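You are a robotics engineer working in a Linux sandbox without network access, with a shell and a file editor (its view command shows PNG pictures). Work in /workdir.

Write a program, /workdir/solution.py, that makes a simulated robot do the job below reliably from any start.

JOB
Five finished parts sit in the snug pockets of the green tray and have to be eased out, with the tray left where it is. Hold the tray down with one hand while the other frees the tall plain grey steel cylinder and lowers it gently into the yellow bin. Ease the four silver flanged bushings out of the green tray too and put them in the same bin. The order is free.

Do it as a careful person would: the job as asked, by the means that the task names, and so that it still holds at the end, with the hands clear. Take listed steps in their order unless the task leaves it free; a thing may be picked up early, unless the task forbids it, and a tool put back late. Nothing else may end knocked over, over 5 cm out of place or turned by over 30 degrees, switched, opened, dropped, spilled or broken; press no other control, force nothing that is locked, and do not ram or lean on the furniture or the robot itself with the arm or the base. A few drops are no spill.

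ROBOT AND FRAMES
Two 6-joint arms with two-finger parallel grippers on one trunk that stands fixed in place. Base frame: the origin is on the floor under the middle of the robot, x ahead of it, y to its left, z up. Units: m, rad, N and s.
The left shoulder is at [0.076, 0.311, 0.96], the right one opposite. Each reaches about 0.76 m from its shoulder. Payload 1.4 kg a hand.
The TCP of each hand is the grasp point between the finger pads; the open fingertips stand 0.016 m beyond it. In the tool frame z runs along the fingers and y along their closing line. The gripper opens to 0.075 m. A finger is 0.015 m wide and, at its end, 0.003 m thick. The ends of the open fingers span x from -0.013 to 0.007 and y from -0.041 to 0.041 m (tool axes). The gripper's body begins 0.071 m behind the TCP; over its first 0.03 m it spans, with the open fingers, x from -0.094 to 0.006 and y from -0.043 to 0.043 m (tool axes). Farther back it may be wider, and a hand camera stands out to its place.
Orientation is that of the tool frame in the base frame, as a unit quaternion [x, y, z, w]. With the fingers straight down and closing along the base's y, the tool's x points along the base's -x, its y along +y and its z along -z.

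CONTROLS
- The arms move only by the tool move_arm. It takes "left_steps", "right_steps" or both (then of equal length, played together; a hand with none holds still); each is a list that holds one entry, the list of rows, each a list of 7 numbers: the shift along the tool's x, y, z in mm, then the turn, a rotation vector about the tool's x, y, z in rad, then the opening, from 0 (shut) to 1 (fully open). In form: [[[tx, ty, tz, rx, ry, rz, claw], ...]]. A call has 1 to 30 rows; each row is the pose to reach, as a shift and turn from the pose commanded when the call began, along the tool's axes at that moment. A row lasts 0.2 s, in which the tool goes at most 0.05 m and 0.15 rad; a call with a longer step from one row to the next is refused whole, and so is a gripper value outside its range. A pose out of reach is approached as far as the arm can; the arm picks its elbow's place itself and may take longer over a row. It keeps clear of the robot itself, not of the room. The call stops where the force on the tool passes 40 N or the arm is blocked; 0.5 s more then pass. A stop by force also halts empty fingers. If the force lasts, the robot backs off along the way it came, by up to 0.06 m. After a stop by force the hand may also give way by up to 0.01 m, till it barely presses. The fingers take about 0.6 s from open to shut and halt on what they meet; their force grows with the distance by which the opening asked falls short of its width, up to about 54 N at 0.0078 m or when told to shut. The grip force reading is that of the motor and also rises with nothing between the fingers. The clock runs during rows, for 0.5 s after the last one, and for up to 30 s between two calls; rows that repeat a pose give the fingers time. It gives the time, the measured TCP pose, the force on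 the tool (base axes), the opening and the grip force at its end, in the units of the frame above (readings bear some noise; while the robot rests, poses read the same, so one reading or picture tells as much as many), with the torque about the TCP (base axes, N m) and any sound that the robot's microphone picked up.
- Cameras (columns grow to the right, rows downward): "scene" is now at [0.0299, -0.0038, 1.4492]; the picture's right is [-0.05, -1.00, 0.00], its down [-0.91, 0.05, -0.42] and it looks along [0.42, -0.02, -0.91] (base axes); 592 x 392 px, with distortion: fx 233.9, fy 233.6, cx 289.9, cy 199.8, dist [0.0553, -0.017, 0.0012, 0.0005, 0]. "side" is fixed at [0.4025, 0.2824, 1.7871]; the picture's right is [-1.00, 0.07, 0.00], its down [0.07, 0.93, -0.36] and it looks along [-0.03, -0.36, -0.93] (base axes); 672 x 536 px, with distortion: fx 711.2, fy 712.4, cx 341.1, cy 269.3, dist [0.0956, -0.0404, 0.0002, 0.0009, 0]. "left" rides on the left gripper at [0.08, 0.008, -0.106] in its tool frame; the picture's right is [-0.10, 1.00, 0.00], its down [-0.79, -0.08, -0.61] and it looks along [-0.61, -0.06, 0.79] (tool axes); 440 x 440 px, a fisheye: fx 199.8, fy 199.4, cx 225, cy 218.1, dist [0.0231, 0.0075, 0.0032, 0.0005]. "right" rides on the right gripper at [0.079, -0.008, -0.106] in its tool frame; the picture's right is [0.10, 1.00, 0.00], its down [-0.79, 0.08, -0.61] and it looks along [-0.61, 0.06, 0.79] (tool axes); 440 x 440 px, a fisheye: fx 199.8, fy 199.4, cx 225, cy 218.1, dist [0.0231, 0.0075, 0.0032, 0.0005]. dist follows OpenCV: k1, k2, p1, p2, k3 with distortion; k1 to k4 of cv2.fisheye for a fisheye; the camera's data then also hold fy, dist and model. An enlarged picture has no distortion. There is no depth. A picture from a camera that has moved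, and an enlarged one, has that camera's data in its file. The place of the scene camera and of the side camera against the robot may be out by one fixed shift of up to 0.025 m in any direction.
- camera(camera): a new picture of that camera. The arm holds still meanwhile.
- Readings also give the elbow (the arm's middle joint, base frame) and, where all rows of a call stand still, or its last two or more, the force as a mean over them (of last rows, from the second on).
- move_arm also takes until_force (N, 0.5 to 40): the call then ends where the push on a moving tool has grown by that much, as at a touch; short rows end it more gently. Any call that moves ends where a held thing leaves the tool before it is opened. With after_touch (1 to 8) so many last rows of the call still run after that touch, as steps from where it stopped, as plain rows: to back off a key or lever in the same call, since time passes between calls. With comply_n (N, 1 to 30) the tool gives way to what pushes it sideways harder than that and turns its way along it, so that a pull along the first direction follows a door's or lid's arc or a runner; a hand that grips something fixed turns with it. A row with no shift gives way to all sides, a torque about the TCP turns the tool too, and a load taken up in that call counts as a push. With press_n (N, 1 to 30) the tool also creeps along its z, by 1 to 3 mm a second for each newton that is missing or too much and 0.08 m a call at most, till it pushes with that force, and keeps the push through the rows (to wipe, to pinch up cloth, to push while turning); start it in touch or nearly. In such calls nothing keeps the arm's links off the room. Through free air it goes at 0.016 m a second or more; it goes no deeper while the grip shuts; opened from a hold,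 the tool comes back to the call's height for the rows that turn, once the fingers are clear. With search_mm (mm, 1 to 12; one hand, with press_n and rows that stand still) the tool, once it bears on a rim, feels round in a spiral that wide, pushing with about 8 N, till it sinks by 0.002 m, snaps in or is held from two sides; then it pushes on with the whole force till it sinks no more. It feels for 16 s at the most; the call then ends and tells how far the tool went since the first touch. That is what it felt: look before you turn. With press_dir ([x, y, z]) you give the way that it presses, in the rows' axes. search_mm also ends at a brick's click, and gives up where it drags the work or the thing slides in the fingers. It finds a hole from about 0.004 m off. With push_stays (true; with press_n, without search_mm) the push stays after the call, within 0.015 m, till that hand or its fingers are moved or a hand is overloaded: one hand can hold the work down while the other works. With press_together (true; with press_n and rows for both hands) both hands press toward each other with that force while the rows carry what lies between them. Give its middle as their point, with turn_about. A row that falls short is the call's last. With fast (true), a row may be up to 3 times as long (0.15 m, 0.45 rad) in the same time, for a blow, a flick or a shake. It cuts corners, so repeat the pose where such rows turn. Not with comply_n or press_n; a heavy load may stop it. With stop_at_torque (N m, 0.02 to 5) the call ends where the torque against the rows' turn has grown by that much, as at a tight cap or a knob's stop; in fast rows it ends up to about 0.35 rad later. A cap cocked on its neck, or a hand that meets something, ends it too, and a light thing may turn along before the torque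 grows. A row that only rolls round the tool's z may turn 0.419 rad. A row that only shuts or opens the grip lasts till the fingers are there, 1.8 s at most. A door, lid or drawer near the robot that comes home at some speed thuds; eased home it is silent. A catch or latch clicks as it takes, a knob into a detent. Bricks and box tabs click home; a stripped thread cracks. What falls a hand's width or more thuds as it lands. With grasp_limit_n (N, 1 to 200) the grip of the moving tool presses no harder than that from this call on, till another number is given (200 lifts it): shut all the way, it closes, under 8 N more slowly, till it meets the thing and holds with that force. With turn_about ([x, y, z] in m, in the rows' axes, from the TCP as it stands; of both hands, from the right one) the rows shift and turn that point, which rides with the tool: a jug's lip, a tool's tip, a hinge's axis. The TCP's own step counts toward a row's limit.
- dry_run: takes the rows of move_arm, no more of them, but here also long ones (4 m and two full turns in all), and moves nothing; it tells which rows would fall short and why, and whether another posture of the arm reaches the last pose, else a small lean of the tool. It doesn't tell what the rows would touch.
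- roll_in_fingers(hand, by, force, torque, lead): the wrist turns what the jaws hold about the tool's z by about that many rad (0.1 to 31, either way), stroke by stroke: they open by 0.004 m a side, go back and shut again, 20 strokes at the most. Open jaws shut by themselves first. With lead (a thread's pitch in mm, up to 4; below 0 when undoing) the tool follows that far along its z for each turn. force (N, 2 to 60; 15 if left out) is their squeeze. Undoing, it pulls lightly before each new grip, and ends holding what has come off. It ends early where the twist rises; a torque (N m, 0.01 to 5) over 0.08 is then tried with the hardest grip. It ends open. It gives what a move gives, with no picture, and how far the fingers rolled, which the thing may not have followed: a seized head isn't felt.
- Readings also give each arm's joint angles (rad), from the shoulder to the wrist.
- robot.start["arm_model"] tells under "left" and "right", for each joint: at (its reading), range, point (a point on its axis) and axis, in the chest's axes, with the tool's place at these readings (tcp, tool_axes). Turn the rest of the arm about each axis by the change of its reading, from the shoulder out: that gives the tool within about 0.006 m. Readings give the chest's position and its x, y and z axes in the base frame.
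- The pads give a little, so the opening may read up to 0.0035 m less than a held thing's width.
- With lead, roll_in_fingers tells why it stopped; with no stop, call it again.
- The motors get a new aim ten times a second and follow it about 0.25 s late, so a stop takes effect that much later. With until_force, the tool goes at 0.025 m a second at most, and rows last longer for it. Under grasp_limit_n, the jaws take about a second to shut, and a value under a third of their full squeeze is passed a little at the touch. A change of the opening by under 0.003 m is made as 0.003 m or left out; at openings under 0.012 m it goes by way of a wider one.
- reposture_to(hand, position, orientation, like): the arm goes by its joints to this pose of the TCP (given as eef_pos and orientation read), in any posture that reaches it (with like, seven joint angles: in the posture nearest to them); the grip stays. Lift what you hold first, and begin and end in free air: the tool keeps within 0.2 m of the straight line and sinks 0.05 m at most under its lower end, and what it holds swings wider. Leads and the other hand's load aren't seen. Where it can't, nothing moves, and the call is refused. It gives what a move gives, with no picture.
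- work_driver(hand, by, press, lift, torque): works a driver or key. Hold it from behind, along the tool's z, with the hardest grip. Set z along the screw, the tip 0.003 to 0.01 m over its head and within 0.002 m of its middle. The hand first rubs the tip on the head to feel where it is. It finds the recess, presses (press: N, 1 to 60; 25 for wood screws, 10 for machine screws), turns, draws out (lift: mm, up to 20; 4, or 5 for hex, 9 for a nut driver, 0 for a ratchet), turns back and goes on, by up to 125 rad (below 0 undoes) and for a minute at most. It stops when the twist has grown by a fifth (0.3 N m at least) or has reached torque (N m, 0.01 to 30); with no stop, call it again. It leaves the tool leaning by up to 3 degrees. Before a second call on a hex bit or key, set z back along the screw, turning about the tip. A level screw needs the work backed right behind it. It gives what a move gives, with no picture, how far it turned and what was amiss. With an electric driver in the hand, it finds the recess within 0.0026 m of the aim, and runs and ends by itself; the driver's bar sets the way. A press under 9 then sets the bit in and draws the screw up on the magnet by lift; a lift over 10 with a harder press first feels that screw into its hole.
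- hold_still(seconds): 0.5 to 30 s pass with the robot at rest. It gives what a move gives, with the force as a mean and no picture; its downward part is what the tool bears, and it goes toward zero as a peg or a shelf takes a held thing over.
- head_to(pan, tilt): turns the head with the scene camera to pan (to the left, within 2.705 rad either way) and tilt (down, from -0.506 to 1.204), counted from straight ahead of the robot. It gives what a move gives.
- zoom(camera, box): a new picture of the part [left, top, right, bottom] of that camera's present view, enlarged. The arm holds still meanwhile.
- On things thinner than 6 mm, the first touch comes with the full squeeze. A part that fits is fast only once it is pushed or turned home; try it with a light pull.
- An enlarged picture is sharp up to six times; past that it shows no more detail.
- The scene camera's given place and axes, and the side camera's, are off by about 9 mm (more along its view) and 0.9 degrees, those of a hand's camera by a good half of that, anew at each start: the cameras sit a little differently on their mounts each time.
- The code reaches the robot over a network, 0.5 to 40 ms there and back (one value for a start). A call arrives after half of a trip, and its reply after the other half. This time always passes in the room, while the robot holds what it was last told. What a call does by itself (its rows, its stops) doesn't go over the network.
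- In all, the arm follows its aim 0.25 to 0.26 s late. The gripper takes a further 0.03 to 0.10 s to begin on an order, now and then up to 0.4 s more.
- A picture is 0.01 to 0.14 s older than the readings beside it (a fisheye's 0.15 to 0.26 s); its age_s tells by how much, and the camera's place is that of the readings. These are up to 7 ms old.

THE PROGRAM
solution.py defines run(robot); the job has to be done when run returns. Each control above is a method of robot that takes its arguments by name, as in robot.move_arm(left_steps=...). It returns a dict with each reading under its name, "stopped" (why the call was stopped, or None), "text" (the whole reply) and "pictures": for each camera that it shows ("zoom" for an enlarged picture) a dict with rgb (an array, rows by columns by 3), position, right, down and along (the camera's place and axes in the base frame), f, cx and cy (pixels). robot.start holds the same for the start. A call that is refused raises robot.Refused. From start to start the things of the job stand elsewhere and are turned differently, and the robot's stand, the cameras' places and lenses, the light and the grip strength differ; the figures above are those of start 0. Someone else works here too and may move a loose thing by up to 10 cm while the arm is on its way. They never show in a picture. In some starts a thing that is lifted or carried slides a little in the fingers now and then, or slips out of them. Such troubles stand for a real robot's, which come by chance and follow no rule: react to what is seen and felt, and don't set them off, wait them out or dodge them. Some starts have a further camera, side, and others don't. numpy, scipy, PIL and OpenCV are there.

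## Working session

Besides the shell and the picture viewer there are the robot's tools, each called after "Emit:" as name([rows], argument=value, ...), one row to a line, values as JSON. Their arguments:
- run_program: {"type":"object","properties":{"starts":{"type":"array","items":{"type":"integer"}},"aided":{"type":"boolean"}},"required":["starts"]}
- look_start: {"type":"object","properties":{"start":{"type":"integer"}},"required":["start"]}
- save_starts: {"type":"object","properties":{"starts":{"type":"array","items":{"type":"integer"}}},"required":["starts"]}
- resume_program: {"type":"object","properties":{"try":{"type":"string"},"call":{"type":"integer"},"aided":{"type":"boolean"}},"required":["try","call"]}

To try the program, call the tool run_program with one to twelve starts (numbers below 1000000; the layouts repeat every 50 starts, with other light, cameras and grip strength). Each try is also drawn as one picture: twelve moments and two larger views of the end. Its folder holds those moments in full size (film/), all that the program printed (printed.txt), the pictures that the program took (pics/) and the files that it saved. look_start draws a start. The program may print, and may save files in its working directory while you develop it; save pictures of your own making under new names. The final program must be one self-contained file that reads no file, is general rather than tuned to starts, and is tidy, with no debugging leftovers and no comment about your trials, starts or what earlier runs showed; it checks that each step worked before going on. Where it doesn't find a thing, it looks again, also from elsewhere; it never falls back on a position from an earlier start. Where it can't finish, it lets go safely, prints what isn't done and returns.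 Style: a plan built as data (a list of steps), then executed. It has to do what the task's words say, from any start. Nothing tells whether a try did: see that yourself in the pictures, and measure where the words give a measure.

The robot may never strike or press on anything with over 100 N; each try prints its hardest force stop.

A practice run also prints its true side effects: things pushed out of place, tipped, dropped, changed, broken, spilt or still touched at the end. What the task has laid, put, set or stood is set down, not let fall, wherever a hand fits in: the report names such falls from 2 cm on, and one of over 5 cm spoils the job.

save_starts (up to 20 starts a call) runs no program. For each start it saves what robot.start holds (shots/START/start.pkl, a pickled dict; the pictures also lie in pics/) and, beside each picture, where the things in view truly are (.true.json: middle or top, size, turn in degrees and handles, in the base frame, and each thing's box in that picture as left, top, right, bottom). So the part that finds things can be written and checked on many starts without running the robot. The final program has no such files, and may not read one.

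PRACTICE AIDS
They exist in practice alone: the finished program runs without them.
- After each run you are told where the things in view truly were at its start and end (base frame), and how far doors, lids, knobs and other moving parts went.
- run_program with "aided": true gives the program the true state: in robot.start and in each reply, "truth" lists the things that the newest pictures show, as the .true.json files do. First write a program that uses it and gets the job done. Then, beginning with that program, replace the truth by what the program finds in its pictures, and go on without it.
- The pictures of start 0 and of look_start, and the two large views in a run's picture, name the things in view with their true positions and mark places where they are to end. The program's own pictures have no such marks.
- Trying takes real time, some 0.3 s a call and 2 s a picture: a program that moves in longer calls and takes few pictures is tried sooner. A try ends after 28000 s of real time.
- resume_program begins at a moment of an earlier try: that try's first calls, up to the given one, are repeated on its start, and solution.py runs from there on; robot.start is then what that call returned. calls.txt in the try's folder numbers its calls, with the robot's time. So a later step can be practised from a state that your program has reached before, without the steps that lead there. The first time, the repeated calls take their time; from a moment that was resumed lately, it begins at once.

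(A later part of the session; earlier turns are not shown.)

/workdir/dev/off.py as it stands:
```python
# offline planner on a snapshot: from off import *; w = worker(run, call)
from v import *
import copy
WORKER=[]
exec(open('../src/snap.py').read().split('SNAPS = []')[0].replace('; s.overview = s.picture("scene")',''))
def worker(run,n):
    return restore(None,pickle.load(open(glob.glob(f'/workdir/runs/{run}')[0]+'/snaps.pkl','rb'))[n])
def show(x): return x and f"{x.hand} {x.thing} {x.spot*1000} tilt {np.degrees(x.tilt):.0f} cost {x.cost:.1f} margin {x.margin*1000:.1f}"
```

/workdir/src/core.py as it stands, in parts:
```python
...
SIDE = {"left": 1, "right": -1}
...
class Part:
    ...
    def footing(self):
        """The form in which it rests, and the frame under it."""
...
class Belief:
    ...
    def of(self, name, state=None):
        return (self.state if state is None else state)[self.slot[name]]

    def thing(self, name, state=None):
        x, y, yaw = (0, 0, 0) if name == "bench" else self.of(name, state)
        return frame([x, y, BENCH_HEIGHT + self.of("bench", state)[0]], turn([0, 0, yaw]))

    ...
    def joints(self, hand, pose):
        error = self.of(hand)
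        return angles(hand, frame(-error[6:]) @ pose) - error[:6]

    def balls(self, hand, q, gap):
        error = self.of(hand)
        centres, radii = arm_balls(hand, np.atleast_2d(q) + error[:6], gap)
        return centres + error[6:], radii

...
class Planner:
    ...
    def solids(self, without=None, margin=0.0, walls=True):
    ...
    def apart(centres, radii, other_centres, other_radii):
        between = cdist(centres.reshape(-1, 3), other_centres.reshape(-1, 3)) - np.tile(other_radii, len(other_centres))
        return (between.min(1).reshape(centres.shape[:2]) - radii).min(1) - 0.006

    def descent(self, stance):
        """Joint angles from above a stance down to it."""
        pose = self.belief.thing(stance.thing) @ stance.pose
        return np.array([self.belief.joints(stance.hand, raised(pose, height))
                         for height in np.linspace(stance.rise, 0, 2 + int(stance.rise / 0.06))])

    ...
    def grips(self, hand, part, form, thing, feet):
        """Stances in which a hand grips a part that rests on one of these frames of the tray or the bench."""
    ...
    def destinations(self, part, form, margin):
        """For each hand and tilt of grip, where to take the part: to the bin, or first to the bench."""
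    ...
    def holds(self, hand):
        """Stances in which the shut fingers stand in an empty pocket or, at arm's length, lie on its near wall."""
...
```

Emit:
run_program(starts=[324,331,332,333,334,335,336,337,338,339,340,341])

```text
start 324: the program ran to its end; ended at 748 s after 324 calls; force stops 0; side effects: none; picture: runs/039_start324/film.png
truly, at the start (base frame, m): pocket tray middle [0.47, 0.011, 0.723], turned -90.0 degrees; steel blank middle [0.445, -0.065, 0.749], turned -90.0 degrees; parts bin middle [0.414, -0.368, 0.777], turned 140.0 degrees; flanged bushing middle [0.445, 0.036, 0.732], turned -90.0 degrees; flanged bushing middle [0.495, 0.036, 0.732], turned -90.0 degrees; flanged bushing middle [0.495, -0.014, 0.732], turned -90.0 degrees; flanged bushing middle [0.495, 0.087, 0.732], turned -90.0 degrees; bench scale tare button middle [0.589, -0.365, 0.734], slid to -0.0 (shut 0.0, open 0.002); reject tray middle [0.607, 0.351, 0.735], turned -90.0 degrees
truly, at the end (base frame, m): pocket tray middle [0.472, 0.009, 0.723], turned -90.0 degrees; steel blank middle [0.362, -0.428, 0.749], turned 14.0 degrees; parts bin middle [0.414, -0.368, 0.777], turned 140.0 degrees; flanged bushing middle [0.471, -0.305, 0.732], turned -125.0 degrees; flanged bushing middle [0.457, -0.351, 0.732], turned -154.0 degrees; flanged bushing middle [0.408, -0.317, 0.732], turned -164.0 degrees; flanged bushing middle [0.39, -0.366, 0.732], turned 168.0 degrees
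truly, parts that move: bench scale tare button slides from 0 (shut) to 2 (open) mm: -0 at the start, -0 to -0 on the way, -0 at the end; gauge lifting lever turns from 0 (shut) to 60 (open) degrees: 0 at the start, 0 to 0 on the way, 0 at the end; gauge power button slides from 0 (shut) to 3 (open) mm: -0 at the start, -0 to -0 on the way, -0 at the end; gauge plunger slides from 0 (shut) to 21 (open) mm: -0 at the start, -0 to -0 on the way, -0 at the end
put part 2 of 5 into the bin: the flanged bushing slipped out of the right hand
put part 2 of 5 into the bin: the flanged bushing slipped out of the right hand
All five parts are in the bin.

start 331: the program ran to its end; ended at 596 s after 269 calls; force stops 0; side effects: none; picture: runs/039_start331/film.png
truly, at the start (base frame, m): pocket tray middle [0.443, 0.08, 0.723], turned -90.0 degrees; steel blank middle [0.418, 0.004, 0.749], turned -90.0 degrees; parts bin middle [0.471, -0.274, 0.777], turned -31.0 degrees; flanged bushing middle [0.418, 0.105, 0.732], turned -90.0 degrees; flanged bushing middle [0.468, 0.105, 0.732], turned -90.0 degrees; flanged bushing middle [0.468, 0.055, 0.732], turned -90.0 degrees; flanged bushing middle [0.468, 0.156, 0.732], turned -90.0 degrees; reject tray middle [0.58, 0.42, 0.735], turned -90.0 degrees
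truly, at the end (base frame, m): pocket tray middle [0.443, 0.082, 0.723], turned -91.0 degrees; steel blank middle [0.452, -0.341, 0.742], turned -30.0 degrees; parts bin middle [0.471, -0.274, 0.777], turned -31.0 degrees; flanged bushing middle [0.495, -0.281, 0.732], turned -129.0 degrees; flanged bushing middle [0.527, -0.234, 0.732], turned -165.0 degrees; flanged bushing middle [0.429, -0.269, 0.732], turned -162.0 degrees; flanged bushing middle [0.47, -0.24, 0.732], turned -80.0 degrees
truly, parts that move: bench scale tare button slides from 0 (shut) to 2 (open) mm: -0 at the start, -0 to -0 on the way, -0 at the end; gauge lifting lever turns from 0 (shut) to 60 (open) degrees: 0 at the start, 0 to 0 on the way, 0 at the end; gauge power button slides from 0 (shut) to 3 (open) mm: -0 at the start, -0 to -0 on the way, -0 at the end; gauge plunger slides from 0 (shut) to 21 (open) mm: -0 at the start, -0 to -0 on the way, -0 at the end
put part 1 of 5 into the bin: the steel cylinder slipped out of the right hand
All five parts are in the bin.

start 332: the program ran to its end; ended at 507 s after 239 calls; force stops 0; side effects: none; picture: runs/039_start332/film.png
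truly, at the start (base frame, m): pocket tray middle [0.476, 0.03, 0.723], turned -90.0 degrees; steel blank middle [0.451, -0.046, 0.749], turned -90.0 degrees; parts bin middle [0.457, -0.364, 0.777], turned 15.0 degrees; flanged bushing middle [0.451, 0.055, 0.732], turned -90.0 degrees; flanged bushing middle [0.501, 0.055, 0.732], turned -90.0 degrees; flanged bushing middle [0.501, 0.005, 0.732], turned -90.0 degrees; flanged bushing middle [0.501, 0.106, 0.732], turned -90.0 degrees; reject tray middle [0.613, 0.37, 0.735], turned -90.0 degrees
truly, at the end (base frame, m): pocket tray middle [0.474, 0.031, 0.723], turned -90.0 degrees; steel blank middle [0.436, -0.288, 0.749], turned -118.0 degrees; parts bin middle [0.457, -0.364, 0.777], turned 15.0 degrees; flanged bushing middle [0.48, -0.448, 0.732], turned 108.0 degrees; flanged bushing middle [0.487, -0.39, 0.732], turned -105.0 degrees; flanged bushing middle [0.418, -0.376, 0.732], turned -120.0 degrees; flanged bushing middle [0.472, -0.345, 0.732], turned -64.0 degrees
truly, parts that move: bench scale tare button slides from 0 (shut) to 2 (open) mm: -0 at the start, -0 to -0 on the way, -0 at the end; gauge lifting lever turns from 0 (shut) to 60 (open) degrees: 0 at the start, 0 to 0 on the way, 0 at the end; gauge power button slides from 0 (shut) to 3 (open) mm: -0 at the start, -0 to -0 on the way, -0 at the end; gauge plunger slides from 0 (shut) to 21 (open) mm: -0 at the start, -0 to -0 on the way, -0 at the end
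All five parts are in the bin.

start 333: the program ran to its end; ended at 764 s after 364 calls; force stops 0; side effects: none; picture: runs/039_start333/film.png
truly, at the start (base frame, m): pocket tray middle [0.52, 0.079, 0.723], turned -90.0 degrees; steel blank middle [0.495, 0.003, 0.749], turned -90.0 degrees; parts bin middle [0.438, -0.132, 0.777], turned -97.0 degrees; flanged bushing middle [0.495, 0.104, 0.732], turned -90.0 degrees; flanged bushing middle [0.545, 0.104, 0.732], turned -90.0 degrees; flanged bushing middle [0.545, 0.054, 0.732], turned -90.0 degrees; flanged bushing middle [0.545, 0.155, 0.732], turned -90.0 degrees
truly, at the end (base frame, m): pocket tray middle [0.519, 0.078, 0.723], turned -90.0 degrees; steel blank middle [0.523, -0.141, 0.749], turned -78.0 degrees; parts bin middle [0.438, -0.132, 0.777], turned -97.0 degrees; flanged bushing middle [0.419, -0.172, 0.732], turned -68.0 degrees; flanged bushing middle [0.413, -0.105, 0.732], turned -131.0 degrees; flanged bushing middle [0.475, -0.117, 0.732], turned -122.0 degrees; flanged bushing middle [0.372, -0.144, 0.732], turned -80.0 degrees
truly, parts that move: bench scale tare button slides from 0 (shut) to 2 (open) mm: -0 at the start, -0 to -0 on the way, -0 at the end; gauge lifting lever turns from 0 (shut) to 60 (open) degrees: 0 at the start, 0 to 0 on the way, 0 at the end; gauge power button slides from 0 (shut) to 3 (open) mm: -0 at the start, -0 to -0 on the way, -0 at the end; gauge plunger slides from 0 (shut) to 21 (open) mm: -0 at the start, -0 to -0 on the way, -0 at the end
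put part 1 of 5 into the bin: the steel cylinder slipped out of the right hand
put part 1 of 5 into the bin: the steel cylinder slipped out of the right hand
All five parts are in the bin.

start 334: the program ran to its end; ended at 363 s after 81 calls; force stops 0; side effects: none; picture: runs/039_start334/film.png
truly, at the start (base frame, m): pocket tray middle [0.252, 0.413, 0.723], turned -45.0 degrees; steel blank middle [0.287, 0.342, 0.749], turned -45.0 degrees; parts bin middle [0.487, 0.066, 0.777], turned -158.0 degrees; flanged bushing middle [0.216, 0.413, 0.732], turned -45.0 degrees; flanged bushing middle [0.252, 0.449, 0.732], turned -45.0 degrees; flanged bushing middle [0.287, 0.413, 0.732], turned -45.0 degrees; flanged bushing middle [0.216, 0.484, 0.732], turned -45.0 degrees
truly, at the end (base frame, m): pocket tray middle [0.252, 0.413, 0.723], turned -45.0 degrees; steel blank middle [0.287, 0.342, 0.749], turned -45.0 degrees; parts bin middle [0.487, 0.066, 0.777], turned -158.0 degrees; flanged bushing middle [0.216, 0.413, 0.732], turned -45.0 degrees; flanged bushing middle [0.252, 0.449, 0.732], turned -45.0 degrees; flanged bushing middle [0.287, 0.413, 0.732], turned -45.0 degrees; flanged bushing middle [0.216, 0.484, 0.732], turned -45.0 degrees; reject tray middle [0.108, 0.75, 0.735], turned -45.0 degrees
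truly, parts that move: bench scale tare button slides from 0 (shut) to 2 (open) mm: -0 at the start, -0 to -0 on the way, -0 at the end
put part 1 of 5 into the bin: no hand can take a part on toward the bin
put part 1 of 5 into the bin: no hand can take a part on toward the bin
put part 1 of 5 into the bin: no hand can take a part on toward the bin
put part 1 of 5 into the bin: no hand can take a part on toward the bin
put part 1 of 5 into the bin: no hand can take a part on toward the bin
put part 1 of 5 into the bin: no hand can take a part on toward the bin
put part 1 of 5 into the bin: no hand can take a part on toward the bin
put part 1 of 5 into the bin: no hand can take a part on toward the bin
Not done: put part 1 of 5 into the bin; put part 2 of 5 into the bin; put part 3 of 5 into the bin; put part 4 of 5 into the bin; put part 5 of 5 into the bin; take the hands clear
A steel cylinder is not in the bin.
A flanged bushing is not in the bin.
A flanged bushing is not in the bin.
A flanged bushing is not in the bin.
A flanged bushing is not in the bin.

start 335: the program ran to its end; ended at 590 s after 270 calls; force stops 0; side effects: none; picture: runs/039_start335/film.png
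truly, at the start (base frame, m): pocket tray middle [0.52, 0.023, 0.723], turned -90.0 degrees; steel blank middle [0.495, -0.053, 0.749], turned -90.0 degrees; parts bin middle [0.446, -0.366, 0.777], turned -103.0 degrees; flanged bushing middle [0.495, 0.048, 0.732], turned -90.0 degrees; flanged bushing middle [0.545, 0.048, 0.732], turned -90.0 degrees; flanged bushing middle [0.545, -0.002, 0.732], turned -90.0 degrees; flanged bushing middle [0.545, 0.099, 0.732], turned -90.0 degrees
truly, at the end (base frame, m): pocket tray middle [0.518, 0.026, 0.723], turned -90.0 degrees; steel blank middle [0.422, -0.321, 0.749], turned -139.0 degrees; parts bin middle [0.446, -0.366, 0.777], turned -103.0 degrees; flanged bushing middle [0.461, -0.371, 0.732], turned -153.0 degrees; flanged bushing middle [0.393, -0.372, 0.732], turned -78.0 degrees; flanged bushing middle [0.506, -0.421, 0.732], turned 150.0 degrees; flanged bushing middle [0.52, -0.363, 0.732], turned -154.0 degrees
truly, parts that move: bench scale tare button slides from 0 (shut) to 2 (open) mm: -0 at the start, -0 to -0 on the way, -0 at the end; gauge lifting lever turns from 0 (shut) to 60 (open) degrees: 0 at the start, 0 to 0 on the way, 0 at the end; gauge power button slides from 0 (shut) to 3 (open) mm: -0 at the start, -0 to -0 on the way, -0 at the end; gauge plunger slides from 0 (shut) to 21 (open) mm: -0 at the start, -0 to -0 on the way, -0 at the end
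put part 4 of 5 into the bin: the flanged bushing slipped out of the right hand
All five parts are in the bin.

start 336: the program ran to its end; ended at 685 s after 312 calls; force stops 0; side effects: none; picture: runs/039_start336/film.png
truly, at the start (base frame, m): pocket tray middle [0.46, 0.03, 0.723], turned -90.0 degrees; steel blank middle [0.435, -0.046, 0.749], turned -90.0 degrees; parts bin middle [0.454, -0.307, 0.777], turned 171.0 degrees; flanged bushing middle [0.435, 0.055, 0.732], turned -90.0 degrees; flanged bushing middle [0.485, 0.055, 0.732], turned -90.0 degrees; flanged bushing middle [0.485, 0.005, 0.732], turned -90.0 degrees; flanged bushing middle [0.485, 0.106, 0.732], turned -90.0 degrees; reject tray middle [0.597, 0.37, 0.735], turned -90.0 degrees
truly, at the end (base frame, m): pocket tray middle [0.459, 0.031, 0.723], turned -90.0 degrees; steel blank middle [0.465, -0.371, 0.742], turned -8.0 degrees; parts bin middle [0.454, -0.307, 0.777], turned 171.0 degrees; flanged bushing middle [0.478, -0.278, 0.732], turned 84.0 degrees; flanged bushing middle [0.466, -0.223, 0.732], turned -106.0 degrees; flanged bushing middle [0.422, -0.252, 0.732], turned -134.0 degrees; flanged bushing middle [0.439, -0.301, 0.732], turned -162.0 degrees
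truly, parts that move: bench scale tare button slides from 0 (shut) to 2 (open) mm: -0 at the start, -0 to -0 on the way, -0 at the end; gauge lifting lever turns from 0 (shut) to 60 (open) degrees: 0 at the start, 0 to 0 on the way, 0 at the end; gauge power button slides from 0 (shut) to 3 (open) mm: -0 at the start, -0 to -0 on the way, -0 at the end
put part 1 of 5 into the bin: the steel cylinder slipped out of the right hand
put part 1 of 5 into the bin: the steel cylinder slipped out of the right hand
All five parts are in the bin.

start 337: the program ran to its end; ended at 583 s after 267 calls; force stops 0; side effects: none; picture: runs/039_start337/film.png
truly, at the start (base frame, m): pocket tray middle [0.52, 0.024, 0.723], turned -90.0 degrees; steel blank middle [0.495, -0.052, 0.749], turned -90.0 degrees; parts bin middle [0.45, -0.417, 0.777], turned 24.0 degrees; flanged bushing middle [0.495, 0.049, 0.732], turned -90.0 degrees; flanged bushing middle [0.545, 0.049, 0.732], turned -90.0 degrees; flanged bushing middle [0.545, -0.001, 0.732], turned -90.0 degrees; flanged bushing middle [0.545, 0.1, 0.732], turned -90.0 degrees
truly, at the end (base frame, m): pocket tray middle [0.519, 0.026, 0.723], turned -89.0 degrees; steel blank middle [0.415, -0.346, 0.749], turned -80.0 degrees; parts bin middle [0.45, -0.417, 0.777], turned 24.0 degrees; flanged bushing middle [0.489, -0.444, 0.732], turned 136.0 degrees; flanged bushing middle [0.466, -0.502, 0.732], turned 148.0 degrees; flanged bushing middle [0.434, -0.426, 0.732], turned -107.0 degrees; flanged bushing middle [0.526, -0.48, 0.732], turned 148.0 degrees
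truly, parts that move: bench scale tare button slides from 0 (shut) to 2 (open) mm: -0 at the start, -0 to -0 on the way, -0 at the end; gauge lifting lever turns from 0 (shut) to 60 (open) degrees: 0 at the start, 0 to 0 on the way, 0 at the end; gauge power button slides from 0 (shut) to 3 (open) mm: -0 at the start, -0 to -0 on the way, -0 at the end; gauge plunger slides from 0 (shut) to 21 (open) mm: -0 at the start, -0 to -0 on the way, -0 at the end
put part 3 of 5 into the bin: the flanged bushing slipped out of the right hand
All five parts are in the bin.

start 338: the program ran to its end; ended at 528 s after 251 calls; force stops 0; side effects: none; picture: runs/039_start338/film.png
truly, at the start (base frame, m): pocket tray middle [0.57, 0.171, 0.723], turned -90.0 degrees; steel blank middle [0.545, 0.095, 0.749], turned -90.0 degrees; parts bin middle [0.485, -0.263, 0.777], turned -167.0 degrees; flanged bushing middle [0.545, 0.196, 0.732], turned -90.0 degrees; flanged bushing middle [0.595, 0.196, 0.732], turned -90.0 degrees; flanged bushing middle [0.595, 0.146, 0.732], turned -90.0 degrees; flanged bushing middle [0.595, 0.247, 0.732], turned -90.0 degrees
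truly, at the end (base frame, m): pocket tray middle [0.568, 0.171, 0.723], turned -90.0 degrees; steel blank middle [0.507, -0.346, 0.749], turned 103.0 degrees; parts bin middle [0.485, -0.263, 0.777], turned -167.0 degrees; flanged bushing middle [0.492, -0.179, 0.732], turned -73.0 degrees; flanged bushing middle [0.484, -0.249, 0.732], turned -101.0 degrees; flanged bushing middle [0.536, -0.285, 0.732], turned 163.0 degrees; flanged bushing middle [0.518, -0.221, 0.732], turned -117.0 degrees
truly, parts that move: bench scale tare button slides from 0 (shut) to 2 (open) mm: -0 at the start, -0 to -0 on the way, -0 at the end; gauge lifting lever turns from 0 (shut) to 60 (open) degrees: 0 at the start, 0 to 0 on the way, 0 at the end; gauge power button slides from 0 (shut) to 3 (open) mm: -0 at the start, -0 to -0 on the way, -0 at the end; gauge plunger slides from 0 (shut) to 21 (open) mm: -0 at the start, -0 to -0 on the way, -0 at the end
All five parts are in the bin.

start 339: the program ran to its end; ended at 890 s after 360 calls; force stops 0; side effects: good bin was pushed out of place; picture: runs/039_start339/film.png
truly, at the start (base frame, m): pocket tray middle [0.47, 0.122, 0.723], turned -90.0 degrees; steel blank middle [0.445, 0.046, 0.749], turned -90.0 degrees; parts bin middle [0.387, -0.216, 0.777], turned 176.0 degrees; flanged bushing middle [0.445, 0.147, 0.732], turned -90.0 degrees; flanged bushing middle [0.495, 0.147, 0.732], turned -90.0 degrees; flanged bushing middle [0.495, 0.097, 0.732], turned -90.0 degrees; flanged bushing middle [0.495, 0.198, 0.732], turned -90.0 degrees; bench scale tare button middle [0.589, -0.365, 0.734], slid to -0.0 (shut 0.0, open 0.002); bench scale middle [0.675, -0.31, 0.724],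 turned -90.0 degrees; gauge lifting lever middle [0.835, -0.343, 0.9], turned to 0.0 degrees (shut 0.0, open 60.0)
truly, at the end (base frame, m): pocket tray middle [0.468, 0.122, 0.723], turned -90.0 degrees; steel blank middle [0.372, -0.253, 0.742], turned -99.0 degrees; parts bin middle [0.39, -0.271, 0.777], turned 171.0 degrees; flanged bushing middle [0.399, -0.334, 0.732], turned -57.0 degrees; flanged bushing middle [0.386, -0.186, 0.732], turned -64.0 degrees; flanged bushing middle [0.345, -0.327, 0.732], turned -132.0 degrees; flanged bushing middle [0.443, -0.189, 0.732], turned -63.0 degrees
truly, parts that move: bench scale tare button slides from 0 (shut) to 2 (open) mm: -0 at the start, -0 to -0 on the way, -0 at the end; gauge lifting lever turns from 0 (shut) to 60 (open) degrees: 0 at the start, 0 to 0 on the way, 0 at the end; gauge power button slides from 0 (shut) to 3 (open) mm: -0 at the start, -0 to -0 on the way, -0 at the end; gauge plunger slides from 0 (shut) to 21 (open) mm: -0 at the start, -0 to -0 on the way, -0 at the end
put part 1 of 5 into the bin: the steel cylinder slipped out of the right hand
put part 1 of 5 into the bin: the bin has been moved
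put part 3 of 5 into the bin: the flanged bushing slipped out of the right hand
All five parts are in the bin.

start 340: the program ran to its end; ended at 548 s after 253 calls; force stops 0; side effects: none; picture: runs/039_start340/film.png
truly, at the start (base frame, m): pocket tray middle [0.47, 0.194, 0.723], turned -90.0 degrees; steel blank middle [0.445, 0.118, 0.749], turned -90.0 degrees; parts bin middle [0.398, -0.132, 0.777], turned 175.0 degrees; flanged bushing middle [0.445, 0.219, 0.732], turned -90.0 degrees; flanged bushing middle [0.495, 0.219, 0.732], turned -90.0 degrees; flanged bushing middle [0.495, 0.169, 0.732], turned -90.0 degrees; flanged bushing middle [0.495, 0.27, 0.732], turned -90.0 degrees; bench scale tare button middle [0.589, -0.365, 0.734], slid to -0.0 (shut 0.0, open 0.002); bench scale middle [0.675, -0.31, 0.724], turned -90.0 degrees; gauge lifting lever middle [0.835, -0.343, 0.9], turned to 0.0 degrees (shut 0.0, open 60.0)
truly, at the end (base frame, m): pocket tray middle [0.47, 0.193, 0.723], turned -90.0 degrees; steel blank middle [0.393, -0.177, 0.749], turned -83.0 degrees; parts bin middle [0.398, -0.132, 0.777], turned 175.0 degrees; flanged bushing middle [0.363, -0.077, 0.732], turned -124.0 degrees; flanged bushing middle [0.381, -0.127, 0.732], turned -169.0 degrees; flanged bushing middle [0.408, -0.047, 0.732], turned -68.0 degrees; flanged bushing middle [0.424, -0.103, 0.732], turned -151.0 degrees
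truly, parts that move: bench scale tare button slides from 0 (shut) to 2 (open) mm: -0 at the start, -0 to -0 on the way, -0 at the end; gauge lifting lever turns from 0 (shut) to 60 (open) degrees: 0 at the start, 0 to 0 on the way, 0 at the end; gauge power button slides from 0 (shut) to 3 (open) mm: -0 at the start, -0 to -0 on the way, -0 at the end; gauge plunger slides from 0 (shut) to 21 (open) mm: -0 at the start, -0 to -0 on the way, -0 at the end
All five parts are in the bin.

start 341: the program ran to its end; ended at 445 s after 218 calls; force stops 0; side effects: none; picture: runs/039_start341/film.png
truly, at the start (base frame, m): pocket tray middle [0.52, 0.107, 0.723], turned -90.0 degrees; steel blank middle [0.495, 0.031, 0.749], turned -90.0 degrees; parts bin middle [0.442, -0.216, 0.777], turned -19.0 degrees; flanged bushing middle [0.495, 0.132, 0.732], turned -90.0 degrees; flanged bushing middle [0.545, 0.132, 0.732], turned -90.0 degrees; flanged bushing middle [0.545, 0.082, 0.732], turned -90.0 degrees; flanged bushing middle [0.545, 0.183, 0.732], turned -90.0 degrees
truly, at the end (base frame, m): pocket tray middle [0.518, 0.107, 0.723], turned -90.0 degrees; steel blank middle [0.473, -0.141, 0.749], turned -9.0 degrees; parts bin middle [0.442, -0.216, 0.777], turned -19.0 degrees; flanged bushing middle [0.477, -0.247, 0.732], turned -119.0 degrees; flanged bushing middle [0.419, -0.225, 0.732], turned -101.0 degrees; flanged bushing middle [0.424, -0.276, 0.732], turned -69.0 degrees; flanged bushing middle [0.474, -0.192, 0.732], turned -67.0 degrees
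truly, parts that move: bench scale tare button slides from 0 (shut) to 2 (open) mm: -0 at the start, -0 to -0 on the way, -0 at the end; gauge lifting lever turns from 0 (shut) to 60 (open) degrees: 0 at the start, 0 to 0 on the way, 0 at the end; gauge power button slides from 0 (shut) to 3 (open) mm: -0 at the start, -0 to -0 on the way, -0 at the end; gauge plunger slides from 0 (shut) to 21 (open) mm: -0 at the start, -0 to -0 on the way, -0 at the end
All five parts are in the bin.
```

```bash
cd /workdir/dev; grep -n "SETBACK\|ROUTE\|PUT\|TOUCH\|!!\|LOC" ../runs/039_start339/dbg.txt | cut -c1-230 | head -20; echo; head -24 ../runs/039_start334/dbg.txt | cut -c1-170
```

```text
17: 28 ROUTE steel cylinder tray | left tray [75.8 25.2  4. ] tilt 15 side -11 cost 2.4 | right tray [-75.8  25.2   4. ] tilt 20 side 0 cost 0.5 | right bin [20.5 30.1  4. ] tilt 20 side 0 cost 3.0 9.1s
38: 53 !! t: 103.8
60: 55 SETBACK the steel cylinder slipped out of the right hand
68: 62 SETBACK the bin has been moved
266:138 ROUTE steel cylinder bench | right bench [617.7 -30.2   0.8] tilt 20 side -22 cost 4.5 | right bin [ 20.5 -18.8   4. ] tilt 20 side 0 cost 4.3 8.4s
293:164   TOUCH 1.0
295:169 PUT steel cylinder right bin [ 20.5 -18.8   4. ] tilt 20 lean 0 cost 4.3 margin 1.2 believed [ 22.5 -17.4  26.5]
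298:170 ROUTE flanged bushing tray | left tray [75.8 25.2  4. ] tilt 25 side -19 cost 2.8 | right tray [-25.2 -25.2   4. ] tilt 30 side 0 cost 2.2 | right bin [41.  62.7  4. ] tilt 30 side -10 cost 3.0 14.5s
335:209   TOUCH -1.0
337:213 PUT flanged bushing right bin [41.  62.7  4. ] tilt 30 lean 22 cost 3.0 margin 3.6 believed [40.7 63.5 17. ]
340:214 ROUTE flanged bushing tray | left tray [75.8 25.2  4. ] tilt 25 side -19 cost 1.5 | right tray [25.2 25.2  4. ] tilt 48 side 0 cost 3.3 | right bin [-20.5  46.4   4. ] tilt 48 side 10 cost 3.8 14.9s
350:225 !! t: 575.9
372:227 SETBACK the flanged bushing slipped out of the right hand
420:250 ROUTE flanged bushing tray | left tray [75.8 25.2  4. ] tilt 52 side -45 cost 5.0 | right tray [26.2 24.8  4.1] tilt 30 side -1 cost 2.7 | right bin [-20.5  62.7   4. ] tilt 30 side -10 cost 2.6 10.9s
455:287   TOUCH 0.2
457:291 PUT flanged bushing right bin [-20.5  62.7   4. ] tilt 30 lean 14 cost 2.6 margin 3.5 believed [-19.3  62.   17. ]
460:292 ROUTE flanged bushing tray | left tray [75.8 25.2  4. ] tilt 52 side -45 cost 0.2 | right tray [ 25.2 -25.2   4. ] tilt 40 side 0 cost 2.2 | right bin [ 20.5 -84.    4. ] tilt 40 side 10 cost 3.9 11.4s
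486:317   TOUCH 0.1
488:321 PUT flanged bushing right bin [ 20.5 -84.    4. ] tilt 40 lean 10 cost 3.9 margin 2.9 believed [ 19.4 -83.8  17. ]
491:322 ROUTE flanged bushing tray | left tray [75.8 25.2  4. ] tilt 52 side -45 cost 1.2 | right tray [ 75.8 -25.2   4. ] tilt 48 side 0 cost 2.7 | right bin [-41. -84.   4.] tilt 48 side -20 cost 5.4 7.8s

 11    learn scene tray True 153 0.84 news [  0.8  -3.2 -16.7] left [ 0.9 -1.1 -1.6] thing [1.3 1.4 1.1]
 12    learn scene bin True 141 0.84 news [-20.9  -0.2  13.8] left [-16.5   1.2  10.1] thing [-3.5 -3.4 -0.3]
 14  travel left t 17.9 err [ 0.8 -0.5 -0.6] gap 0.075
 16    learn left tray True 163 0.82 news [-10.4  -9.    1.9] left [ 0.9 -1.4 -0. ] thing [ 8.3 -0.3 -0.3]
 17  travel left t 23.0 err [-0.6  2.  -0.6] gap 0.075
 18    learn left bin True 174 0.92 news [ 1.3 -0.2 -0.4] left [0.1 0.5 0.3] thing [-1.   2.3  0.3]
 20  travel left t 31.6 err [0.7 0.3 0. ] gap 0.075
 22  travel right t 40.5 err [-0.4 -0.8 -0.6] gap 0.075
 24    NOT SEEN right tray
 25  travel right t 44.4 err [ 0.8  0.9 -0.4] gap 0.075
 26    NOT SEEN right tray
 27  travel right t 49.2 err [-0.6 -0.   0.9] gap 0.075
 28    learn right bin True 132 0.93 news [  5.5 -10.8   2. ] left [ 2.7 -0.4 -0.9] thing [ 2.6 -0.2 -0.2]
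 30  travel right t 56.1 err [-0.1  0.8  0.5] gap 0.075
 31    learn scene tray True 143 0.84 news [ 4.9 -2.6 -4.5] left [ 4.9 -2.1 -4.3] thing [0.  0.1 0. ]
 31    learn scene bin True 164 0.98 news [-13.3   0.1   6.8] left [-12.5   0.2   6.7] thing [-0.1  0.1  0. ]
 32    learn scene tray True 143 0.84 news [ 3.6 -2.7 -3.8] left [ 3.5 -2.3 -3.5] thing [0.  0.1 0. ]
 32    learn scene bin True 162 0.96 news [-13.8   0.9   7.8] left [-13.3   0.9   7.6] thing [-0.1  0.   0. ]
 32 ROUTE steel cylinder tray 7.8s
 32 ROUTE flanged bushing tray 10.2s
 32 ROUTE flanged bushing tray 10.8s
 32 ROUTE flanged bushing tray 11.0s
 32 ROUTE flanged bushing tray 10.7s
 32 SETBACK no hand can take a part on toward the bin
```

View /workdir/runs/039_start339/film.png

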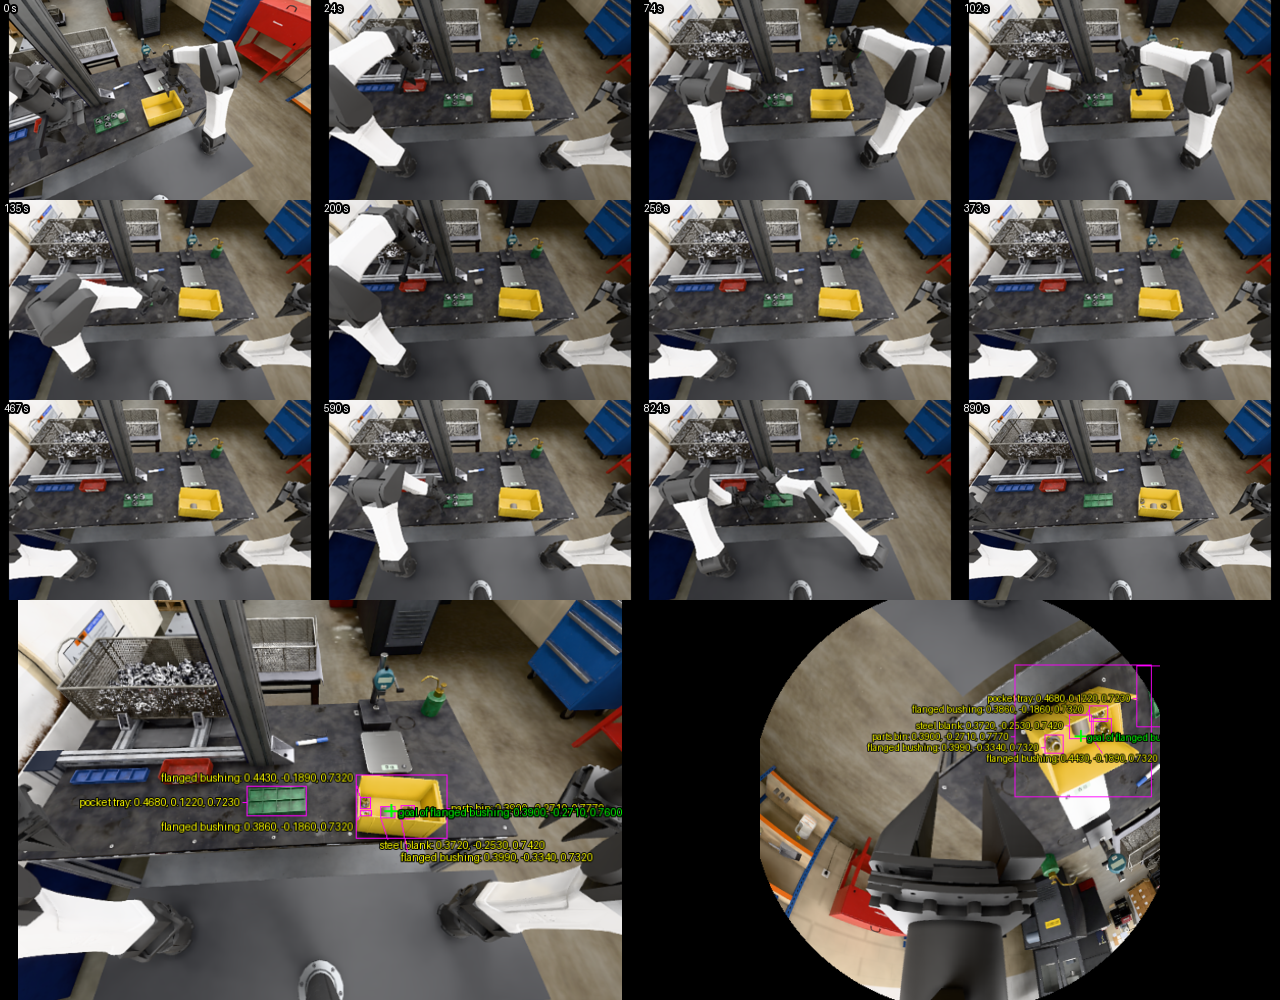

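```bash
cd /workdir/dev; sed -n 28,72p ../runs/039_start339/dbg.txt | cut -c1-220; sed -n 48,64p ../runs/039_start339/calls.txt; ls ../runs/039_start339/film
```

```text
 42    learn scene bin True 50 0.91 news [2.7 8.6 0.8] left [2.7 8.5 0.7] thing [ 0. -0. -0.]
 43    learn right tray True 92 0.77 news [-1.7  1.3 -3. ] left [-0.1  0.3 -0.6] thing [ 0.3  0.3 -0.2]
 44   slide right z 116.4 err [ 0.6  0.2 -0.2] defl [ 0. -2.  3.  1.  1.  1.] F [0.5, -0.2, -0.8] gap 0.0598
 45   slide right z 89.4 err [0.4 0.2 1.6] defl [ 1.  4. -1.  0. -2.  1.] F [-1.7, -2.8, 0.1] gap 0.0598
 46    learn right tray True 85 0.82 news [ 0.5  0.7 -0.1] left [-0.   0.2 -0.2] thing [ 0.2  0.  -0. ]
 47   slide right z 51.4 err [0.1 0.3 1.9] defl [-1.  4. -0. -2.  1. -1.] F [1.8, 1.7, -0.2] gap 0.0598
 48   slide right z 51.4 err [1.3 1.4 2. ] defl [-1.  3.  1.  4.  2.  1.] F [-1.1, -1.2, 0.0] gap 0.0598
 50   slide right z 116.4 err [-0.9 -0.3 -3.9] defl [ -1. -50. -33. -24.  -3.  -1.] F [2.7, 3.2, -6.6] gap 0.0445
 51    learn scene tray True 111 0.92 news [ 1.4  4.8 -5.2] left [ 0.5  4.5 -5. ] thing [-0.1 -0.  -0. ]
 51    learn scene bin True 46 0.88 news [1.8 5.  0.2] left [1.7 4.9 0.2] thing [ 0. -0. -0.]
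 53 !! t: 103.8
left_eef_pos: [0.4449, 0.1963, 0.737]
left_orientation: [-0.38, 0.913, -0.056, 0.136]
left_contact_force: [0.6, 0.0, 0.0]
left_moment: [0.01, -0.06, 0.0]
left_finger_gap: 0.0
left_grasp_force: 42.5
left_joint angles: [0.195, 0.679, 0.0, 1.983, 0.192, 1.63, 0.977]
left_elbow: [0.242, 0.2641, 1.166]
right_eef_pos: [0.4491, -0.1343, 0.9532]
right_orientation: [-0.036, 0.971, 0.044, 0.232]
right_contact_force: [0.0, 0.4, -0.4]
right_moment: [-0.01, -0.02, -0.02]
right_finger_gap: 0.0
right_grasp_force: 44.1
right_joint angles: [0.403, 0.309, 0.0, 1.602, 0.761, 1.653, 0.309]
right_elbow: [0.152, -0.261, 1.2122]
right joints allow a turn about the tool's z of: [1.745, -2.443]
chest position: [0.0001, -0.0, 0.9599]
chest axes: [[1.0, 0.0, 0.0], [0.0, 1.0, 0.0], [0.0, 0.0, 1.0]]
head pan, tilt: [-0.052, 1.051]
stopped in row 4 (right hand): the held thing left the tool; the commanded pose is now the measured one
 55 SETBACK the steel cylinder slipped out of the right hand
 57  travel right t 111.6 err [-0.4  0.5 -0.2] gap 0.0
 60   slide left z 80.1 err [ 0.6 -0.5 -0.9] defl [ 2. -5.  4. -1. -2. -3.] F [2.3, -0.1, -0.3] gap 0.0
 61  travel left t 122.2 err [-0.9 -0.8 -0.6] gap 0.0
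 62    learn scene tray True 187 0.98 news [-0.1  5.8 -5.3] left [-0.7  5.3 -5. ] thing [-0.  0.  0.]
 62    learn scene bin False 140 0.95 news [ 32.6 -18.4  -0.7] left [ 32.6 -18.4  -0.7] thing [0. 0. 0.]
 62    learn scene bin False 140 0.95 news [ 32.6 -18.4  -0.7] left [ 32.6 -18.4  -0.7] thing [0. 0. 0.]
 62    learn scene bin True 140 0.95 news [ 3.3  2.2 -0.7] left [ 3.6  2.7 -0.6] thing [ 0.1  0.3 -0. ]
 62 SETBACK the bin has been moved
 63    learn scene tray True 187 0.98 news [-4.4  4.8 -5.5] left [-4.5  4.6 -5.3] thing [-0.   0.1  0. ]
 63    learn scene bin True 141 0.95 news [ 3.5  2.5 -0.7] left [ 3.6  2.8 -0.7] thing [0. 0. 0.]
 64    refine 1 0.29 [542.6 -42.6 745.2] [63. 25. 73.]
 64    refine 1 0.26 [ 473.8 -147.8  741. ] [-48.  19.  85.]
48 85.5 s move_arm
49 86.9 s move_arm
50 91.4 s move_arm
51 91.4 s zoom
52 102.0 s move_arm
53 103.8 s move_arm
54 104.5 s reposture_to
55 105.2 s reposture_to
56 106.6 s move_arm
57 111.6 s move_arm
58 112.8 s move_arm
59 113.9 s move_arm
60 117.6 s move_arm
61 122.2 s move_arm
62 122.2 s zoom
63 122.8 s zoom
64 123.0 s zoom
00_0s.png
01_24s.png
02_74s.png
03_102s.png
04_135s.png
05_200s.png
06_256s.png
07_373s.png
08_467s.png
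09_590s.png
10_824s.png
11_890s.png
```

```bash
cd /workdir/dev; cat > g4.py <<'EOF'
from off import *
w=worker('039_start334',32); P=w.planner
print(w.belief.thing('tray')[:3,3]*1000, w.belief.thing('bin')[:3,3]*1000, w.belief.of('right')*1000)
for h in SIDE:
    H=P.holds(h); print(h,'holds',len(H),[show(x) for x in H[:3]])
for part in w.parts:
    form,foot=part.footing(); goals=P.destinations(part,form,0.0)
    print(part.kind.name,part.middle*1000,'goals',[(k[0][0],round(np.degrees(k[1])),v.thing) for k,v in goals.items()])
    for h in SIDE: print('  ',h,len([g for g in P.grips(h,part,form,part.on,foot[None]) if g.margin>0]))
    break
EOF
python g4.py; grep -h ROUTE ../runs/*start34/dbg.txt ../runs/*start234/dbg.txt 2>/dev/null | cut -c1-200 | tail -6; ls -d ../runs/*34 ../runs/*84
```

```text
[244.4 416.4 715.6] [481.1  70.  715.6] [ 17.1  -4.8  -0.2  -6.4   6.  -39.2  -2.    0.5  -0.1]
left holds 26 ['left tray [75.8 25.2  4. ] tilt 0 cost 2.9 margin 0.9', 'left tray [75.8 25.2  4. ] tilt 0 cost 2.9 margin 0.9', 'left tray [75.8 25.2  4. ] tilt 0 cost 2.9 margin 0.9']
right holds 0 []
steel cylinder [ 75.8 -25.2  34. ] goals [('l', -10, 'bench'), ('l', 0, 'bin'), ('l', 10, 'bin'), ('l', 20, 'bin'), ('l', 30, 'bin'), ('l', 40, 'bin'), ('l', 48, 'bin'), ('l', 55, 'bin'), ('r', 10, 'bin'), ('r', 20, 'bin'), ('r', 30, 'bin'), ('r', 40, 'bin'), ('r', 48, 'bin'), ('r', 55, 'bin'), ('l', -20, 'bench')]
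   left 124
   right 1
 30 ROUTE steel cylinder tray | left tray [ 25.2 -25.2   4. ] tilt 15 side -15 cost 7.9 | right tray [ 75.8 -25.2   4. ] tilt 55 side 0 cost 8.4 | right bin [-20.5 -82.5   4. ] tilt 55 side 0 cost 5.2
 77 ROUTE flanged bushing tray | right tray [ 75.8 -25.2   4. ] tilt 52 side 35 cost 6.1 | left tray [25.2 25.2  4. ] tilt 20 side 0 cost 2.4 | left bin [ 0.  16.5  4. ] tilt 20 side 0 cost 0.7 7.4s
126 ROUTE flanged bushing tray | right tray [ 75.8 -25.2   4. ] tilt 52 side 45 cost 8.0 | left tray [-25.2 -25.2   4. ] tilt -20 side 0 cost 3.9 | left bin [41.  49.5  4. ] tilt -20 side -10 cost 2.9
172 ROUTE flanged bushing tray | right tray [ 75.8 -25.2   4. ] tilt 52 side 45 cost 4.5 | left tray [-25.2  25.2   4. ] tilt 20 side 0 cost 2.0 | left bin [ 41. -33.   4.] tilt 20 side 0 cost 1.6 4.6
203 ROUTE flanged bushing tray | right tray [ 75.8 -25.2   4. ] tilt 52 side 35 cost 6.2 | left tray [-26.1  27.7   1.2] tilt 20 side -0 cost 3.1 | left bin [ 41. -33.   4.] tilt 20 side 0 cost 1.6 4.
253 ROUTE flanged bushing tray | right tray [ 75.8 -25.2   4. ] tilt 52 side 35 cost 5.9 | left tray [-75.8  25.2   4. ] tilt 10 side 0 cost 2.5 | left bin [-20.5 -33.    4. ] tilt 10 side 10 cost 1.0
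../runs/008_start34
../runs/023_start34
../runs/024_start34
../runs/026_start34
../runs/027_start34
../runs/028_start34
../runs/039_start334ls: cannot access '../runs/*84': No such file or directory
```

```bash
cd /workdir/src; sed -n 1,231p p1_geom.py | grep -n "JOINT_LOW\|JOINT_HIGH\|MOST_LEAD\|BEND\|PINCH\|FINGERTIP\|^Form\|^UPRIGHT\|Form(" ; sed -n '/def rank/,/def bearing/p' p4_plan.py | tail -16; sed -n '/^def arm_balls/,$p' p1_geom.py | head -40; cd ../dev; cat t3.py | head -50
```

```text
46:Form = namedtuple("Form", "radius height width opening tips lean lying")
47:UPRIGHT = {CYLINDER: Form(0.0225, 0.060, 0.045, 0.060, 0.030, 0.2, False),
48:           BUSHING: Form(0.022, 0.026, 0.0275, 0.037, 0.011, 0.72, False)}
49:LYING = {CYLINDER: Form(0.035, 0.045, 0.045, 0.056, 0.013, 0.2, True),
50:         BUSHING: Form(0.026, 0.042, 0.044, 0.053, 0.011, 0.72, True)}
51:FLANGE_UP = Form(0.022, 0.026, 0.044, 0.053, 0.013, 0.4, False)
128:UPPER_ARM, FOREARM, BEND, WRIST = 0.264, 0.2522, 0.2402, 0.074
130:JOINT_LOW = np.array([-1.7, -0.9, BEND + 0.33, -1.46, -1.3, -1.95])
131:JOINT_HIGH = np.array([1.7, 1.95, 2.9, 1.46, 1.3, 1.95])
135:MOST_LEAD = 0.086                                                  # m by which a command may lead the tool
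137:FINGERTIP = np.array([0.004, 0.0, 0.016])
138:PINCH = np.array([-0.001, 0.0, 0.007])
164:    links = [0 * out, 0.02 * out, UPPER_ARM * toward(shoulder), FOREARM * toward(shoulder + elbow - BEND),
189:    return vec(pan, shoulder, bend + BEND, np.pi - shoulder - bend - BEND - lean, swing, roll)
193:    return ((q > JOINT_LOW) & (q < JOINT_HIGH)).all(-1)
199:    sweeps = np.cross(axes, carry(pose, [PINCH]) - pivots)
        lead = batch.load * compliance(batch.hand, q[-1, keep])[1]
        costs = costs[keep] + np.exp(-room / 0.006).sum(1) + 8 * (lead / MOST_LEAD) ** 6
        margins = np.min([margins[keep], room.min(1), (MOST_LEAD - lead) / 2], axis=0)
        poses = batch.pose[keep]
        if batch.thing != "bin":
            to_bin = inv(self.belief.thing("bin")) @ self.belief.thing(batch.thing)
            for height in (0.025, batch.rise):
                eyes = (to_bin @ raised(poses, height) @ self.arms[batch.hand].mount)[:, :3, 3]
                costs += hits_bin(eyes, carry(to_bin, batch.spot[keep]), beyond=False)
        for failed in self.shunned:
            if (failed.hand, failed.thing) == (batch.hand, batch.thing):
                costs += 3 * (norm((poses - failed.pose)[:, :3] * [1, 1, 1, 15], axis=(1, 2)) < 0.5)
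        return [Stance(*batch[:6], batch.spot[keep[i]], poses[i], batch.tilt[keep[i]], costs[i], margins[i])
                for i in np.argsort(costs)]

    def bearing(self, hand, thing, spots):
def arm_balls(hand, q, gap):
    """Centres and radii of balls that cover the arm, for each row of joint angles."""
    pose, pivots, axes = chain(hand, q)
    finger = FINGER_BALLS + [0, gap / 2, 0, 0]
    tool = np.vstack([finger, finger * [1, -1, 1, 1], HAND_BALLS * [1, SIDE[hand], 1, 1]])
    shoulder, elbow, pitch, wrist = (pivots[:, i] for i in range(1, 5))
    links = [(wrist + axes[:, 4] * 0.062, 0.045), (pitch + axes[:, 4] * 0.04, 0.05)]
    links += [(pitch + (elbow - pitch) * t, 0.05) for t in (0, 0.25, 0.5, 0.75, 1)]
    hump = np.cross(unit(pitch - elbow), axes[:, 1])
    links += [(pitch + (elbow - pitch + 0.06 * hump) * t, 0.05) for t in (0.45, 0.75)]
    links += [(shoulder + (elbow - shoulder) * t, 0.055) for t in (0.35, 0.7)]
    centres = np.concatenate([carry(pose, tool[:, :3]), np.stack([c for c, _ in links], 1)], 1)
    return centres, np.r_[tool[:, 3], [r for _, r in links]]


from common import *
import sys,time
exec(open('../src/core.py').read())
def world(s,shift=0):
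    st,th=load(s); B=Belief(); t=thing(th,'pocket tray'); b=thing(th,'parts bin')
    B.put('tray',frame(t['centre'],rz(np.radians(t['yaw'])))); B.put('bin',frame(np.array(b['centre'])+shift,rz(np.radians(b['yaw']))))
    parts=[Part(k,'tray',np.array([i*PITCH/2,j*PITCH/2,FLOOR+UPRIGHT[k].height/2]),UP) for k,i,j in((CYLINDER,3,-1),(BUSHING,1,1),(BUSHING,-1,-1),(BUSHING,-1,1),(BUSHING,-3,1))]
    arms={h:Arm(joints=angles(h,frame([.22,.42*k,1.02],rz(.6*k)@DOWNWARD)),mount=frame([.08,.008*k,-.106])) for h,k in SIDE.items()}
    P=Planner(B,arms,parts); P.fence_off_background()
    P.bench_spots=carry(B.thing('tray'),lattice(np.arange(-.1,.3,.025),np.arange(-.05,.11,.025),[0]))*[1,1,0]
    return B,P,parts,arms
def simulate(B,P,parts,arms,rng):
    out=[]
    while True:
        todo=[p for p in parts if p.on!='bin' and not p.lost]
        if not todo: break
        p,route=next(((p,r) for p in todo for r in [P.route(p)] if r),(None,None))
        if p is None: out.append('FAIL'+str([(p.kind.name[0],p.on,[(len(P.grips(h,p,p.footing()[0],p.on,p.footing()[1][None])),len(P.bin_stances(h,p.kind,p.footing()[0])),len(P.holds(OTHER[h]))) for h in SIDE]) for p in todo])); break
        txt=p.kind.name[0].replace('f','').replace('s','C:')
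        for n in range(4):
            if not route: txt+='STUCK'; p.lost=True; break
            hold,grip,goal=route
            for a in arms.values(): a.load=0
            if hold:
                same=arms[hold.hand].stance is not None and arms[hold.hand].stance.pose is hold.pose
                arms[hold.hand].load=-5; arms[hold.hand].stance=hold; txt+='=' if same else 'h%d'%np.degrees(hold.tilt+.001)
            arms[grip.hand].stance=None
            lean=np.degrees(np.arccos(min(1,(goal.pose@inv(grip_pose(goal.form,0,goal.tilt)))[2,2])))
            txt+='%s%d'%(grip.hand[0].upper(),np.degrees(grip.tilt+.001))+('/%.0f(%.0f)'%(lean,goal.cost) if goal.thing=='bin' else '')
            p.on=goal.thing;p.middle=goal.spot+UP*goal.form.height/2+rng.normal(0,.002,3)*[1,1,0]; p.seated=False
            if p.on=='bin': break
            route=P.route(p)
        else: txt+='LOOP'; p.lost=True
        out.append(txt)
    return ' | '.join(out)
if __name__=='__main__':
  for s in eval(sys.argv[1]):
    try: W=world(s)
    except IndexError: print(s,'no truth'); continue
    t0=time.time(); print(s,simulate(*W,np.random.default_rng(s)),'%.0fs'%(time.time()-t0),flush=True)
```

```bash
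cd /workdir/dev; cat > g4.py <<'EOF'
from off import *
w=worker('039_start334',32); P=w.planner; B=w.belief
part=w.parts[0]; form,foot=part.footing()
TILTS=np.radians([-20, -10, 0, 10, 20, 30, 40, 48, 55,60,65,70])
G=P.grips('right',part,form,part.on,foot[None]); H=P.holds('left')
q=B.joints('left',B.thing('tray')@np.array([h.pose for h in H]))
from collections import Counter
print(Counter((tuple((h.spot[:2]*1000).round().tolist()),round(np.degrees(h.tilt))) for h in H))
for g in G[:14]:
    room=P.apart(*B.balls('left',q,0.),*B.balls('right',P.descent(g),.06))
    d=P.descent(g)
    print(show(g),'q',d[-1].round(2).tolist(),d[0].round(2)[2],'best room',room.max()*1000//1, show(H[room.argmax()]), 'solid',P.room('right',d,g.opening,P.solids(part)).min()*1000//1)
EOF
python g4.py
```

```text
Counter({((76.0, 25.0), 0): 13, ((76.0, 25.0), 15): 5, ((25.0, -25.0), 0): 5, ((25.0, -25.0), 15): 2, ((76.0, 25.0), 25): 1})
right tray [ 75.8 -25.2   4. ] tilt 55 cost 8.4 margin -0.5 q [1.12, 1.43, 0.61, 0.26, 0.5, -0.36] 0.56 best room 3.0 left tray [ 25.2 -25.2   4. ] tilt 15 cost 4.6 margin 1.5 solid 19.0
right tray [ 75.8 -25.2   4. ] tilt 48 cost 9.0 margin -1.5 q [1.22, 1.39, 0.63, 0.3, -0.0, 0.04] 0.53 best room 15.0 left tray [75.8 25.2  4. ] tilt 25 cost 4.2 margin 1.6 solid 19.0
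right tray [ 75.8 -25.2   4. ] tilt 55 cost 9.7 margin 0.2 q [1.15, 1.33, 0.82, 0.09, 0.34, -0.21] 0.8 best room 6.0 left tray [75.8 25.2  4. ] tilt 25 cost 4.2 margin 1.6 solid 19.0
right tray [ 75.8 -25.2   4. ] tilt 55 cost 10.9 margin -0.1 q [1.29, 1.33, 0.83, 0.08, -0.34, 0.29] 0.8 best room 5.0 left tray [75.8 25.2  4. ] tilt 25 cost 4.2 margin 1.6 solid 0.0
right tray [ 75.8 -25.2   4. ] tilt 55 cost 11.3 margin -1.3 q [1.19, 1.29, 0.92, -0.0, 0.17, -0.08] 0.9 best room 11.0 left tray [75.8 25.2  4. ] tilt 25 cost 4.2 margin 1.6 solid 19.0
right tray [ 75.8 -25.2   4. ] tilt 55 cost 11.8 margin -1.5 q [1.26, 1.29, 0.92, -0.0, -0.18, 0.16] 0.9 best room 21.0 left tray [75.8 25.2  4. ] tilt 25 cost 4.2 margin 1.6 solid 6.0
right tray [ 75.8 -25.2   4. ] tilt 55 cost 12.1 margin -1.9 q [1.22, 1.27, 0.95, -0.03, -0.0, 0.04] 0.93 best room 16.0 left tray [75.8 25.2  4. ] tilt 25 cost 4.2 margin 1.6 solid 18.0
```

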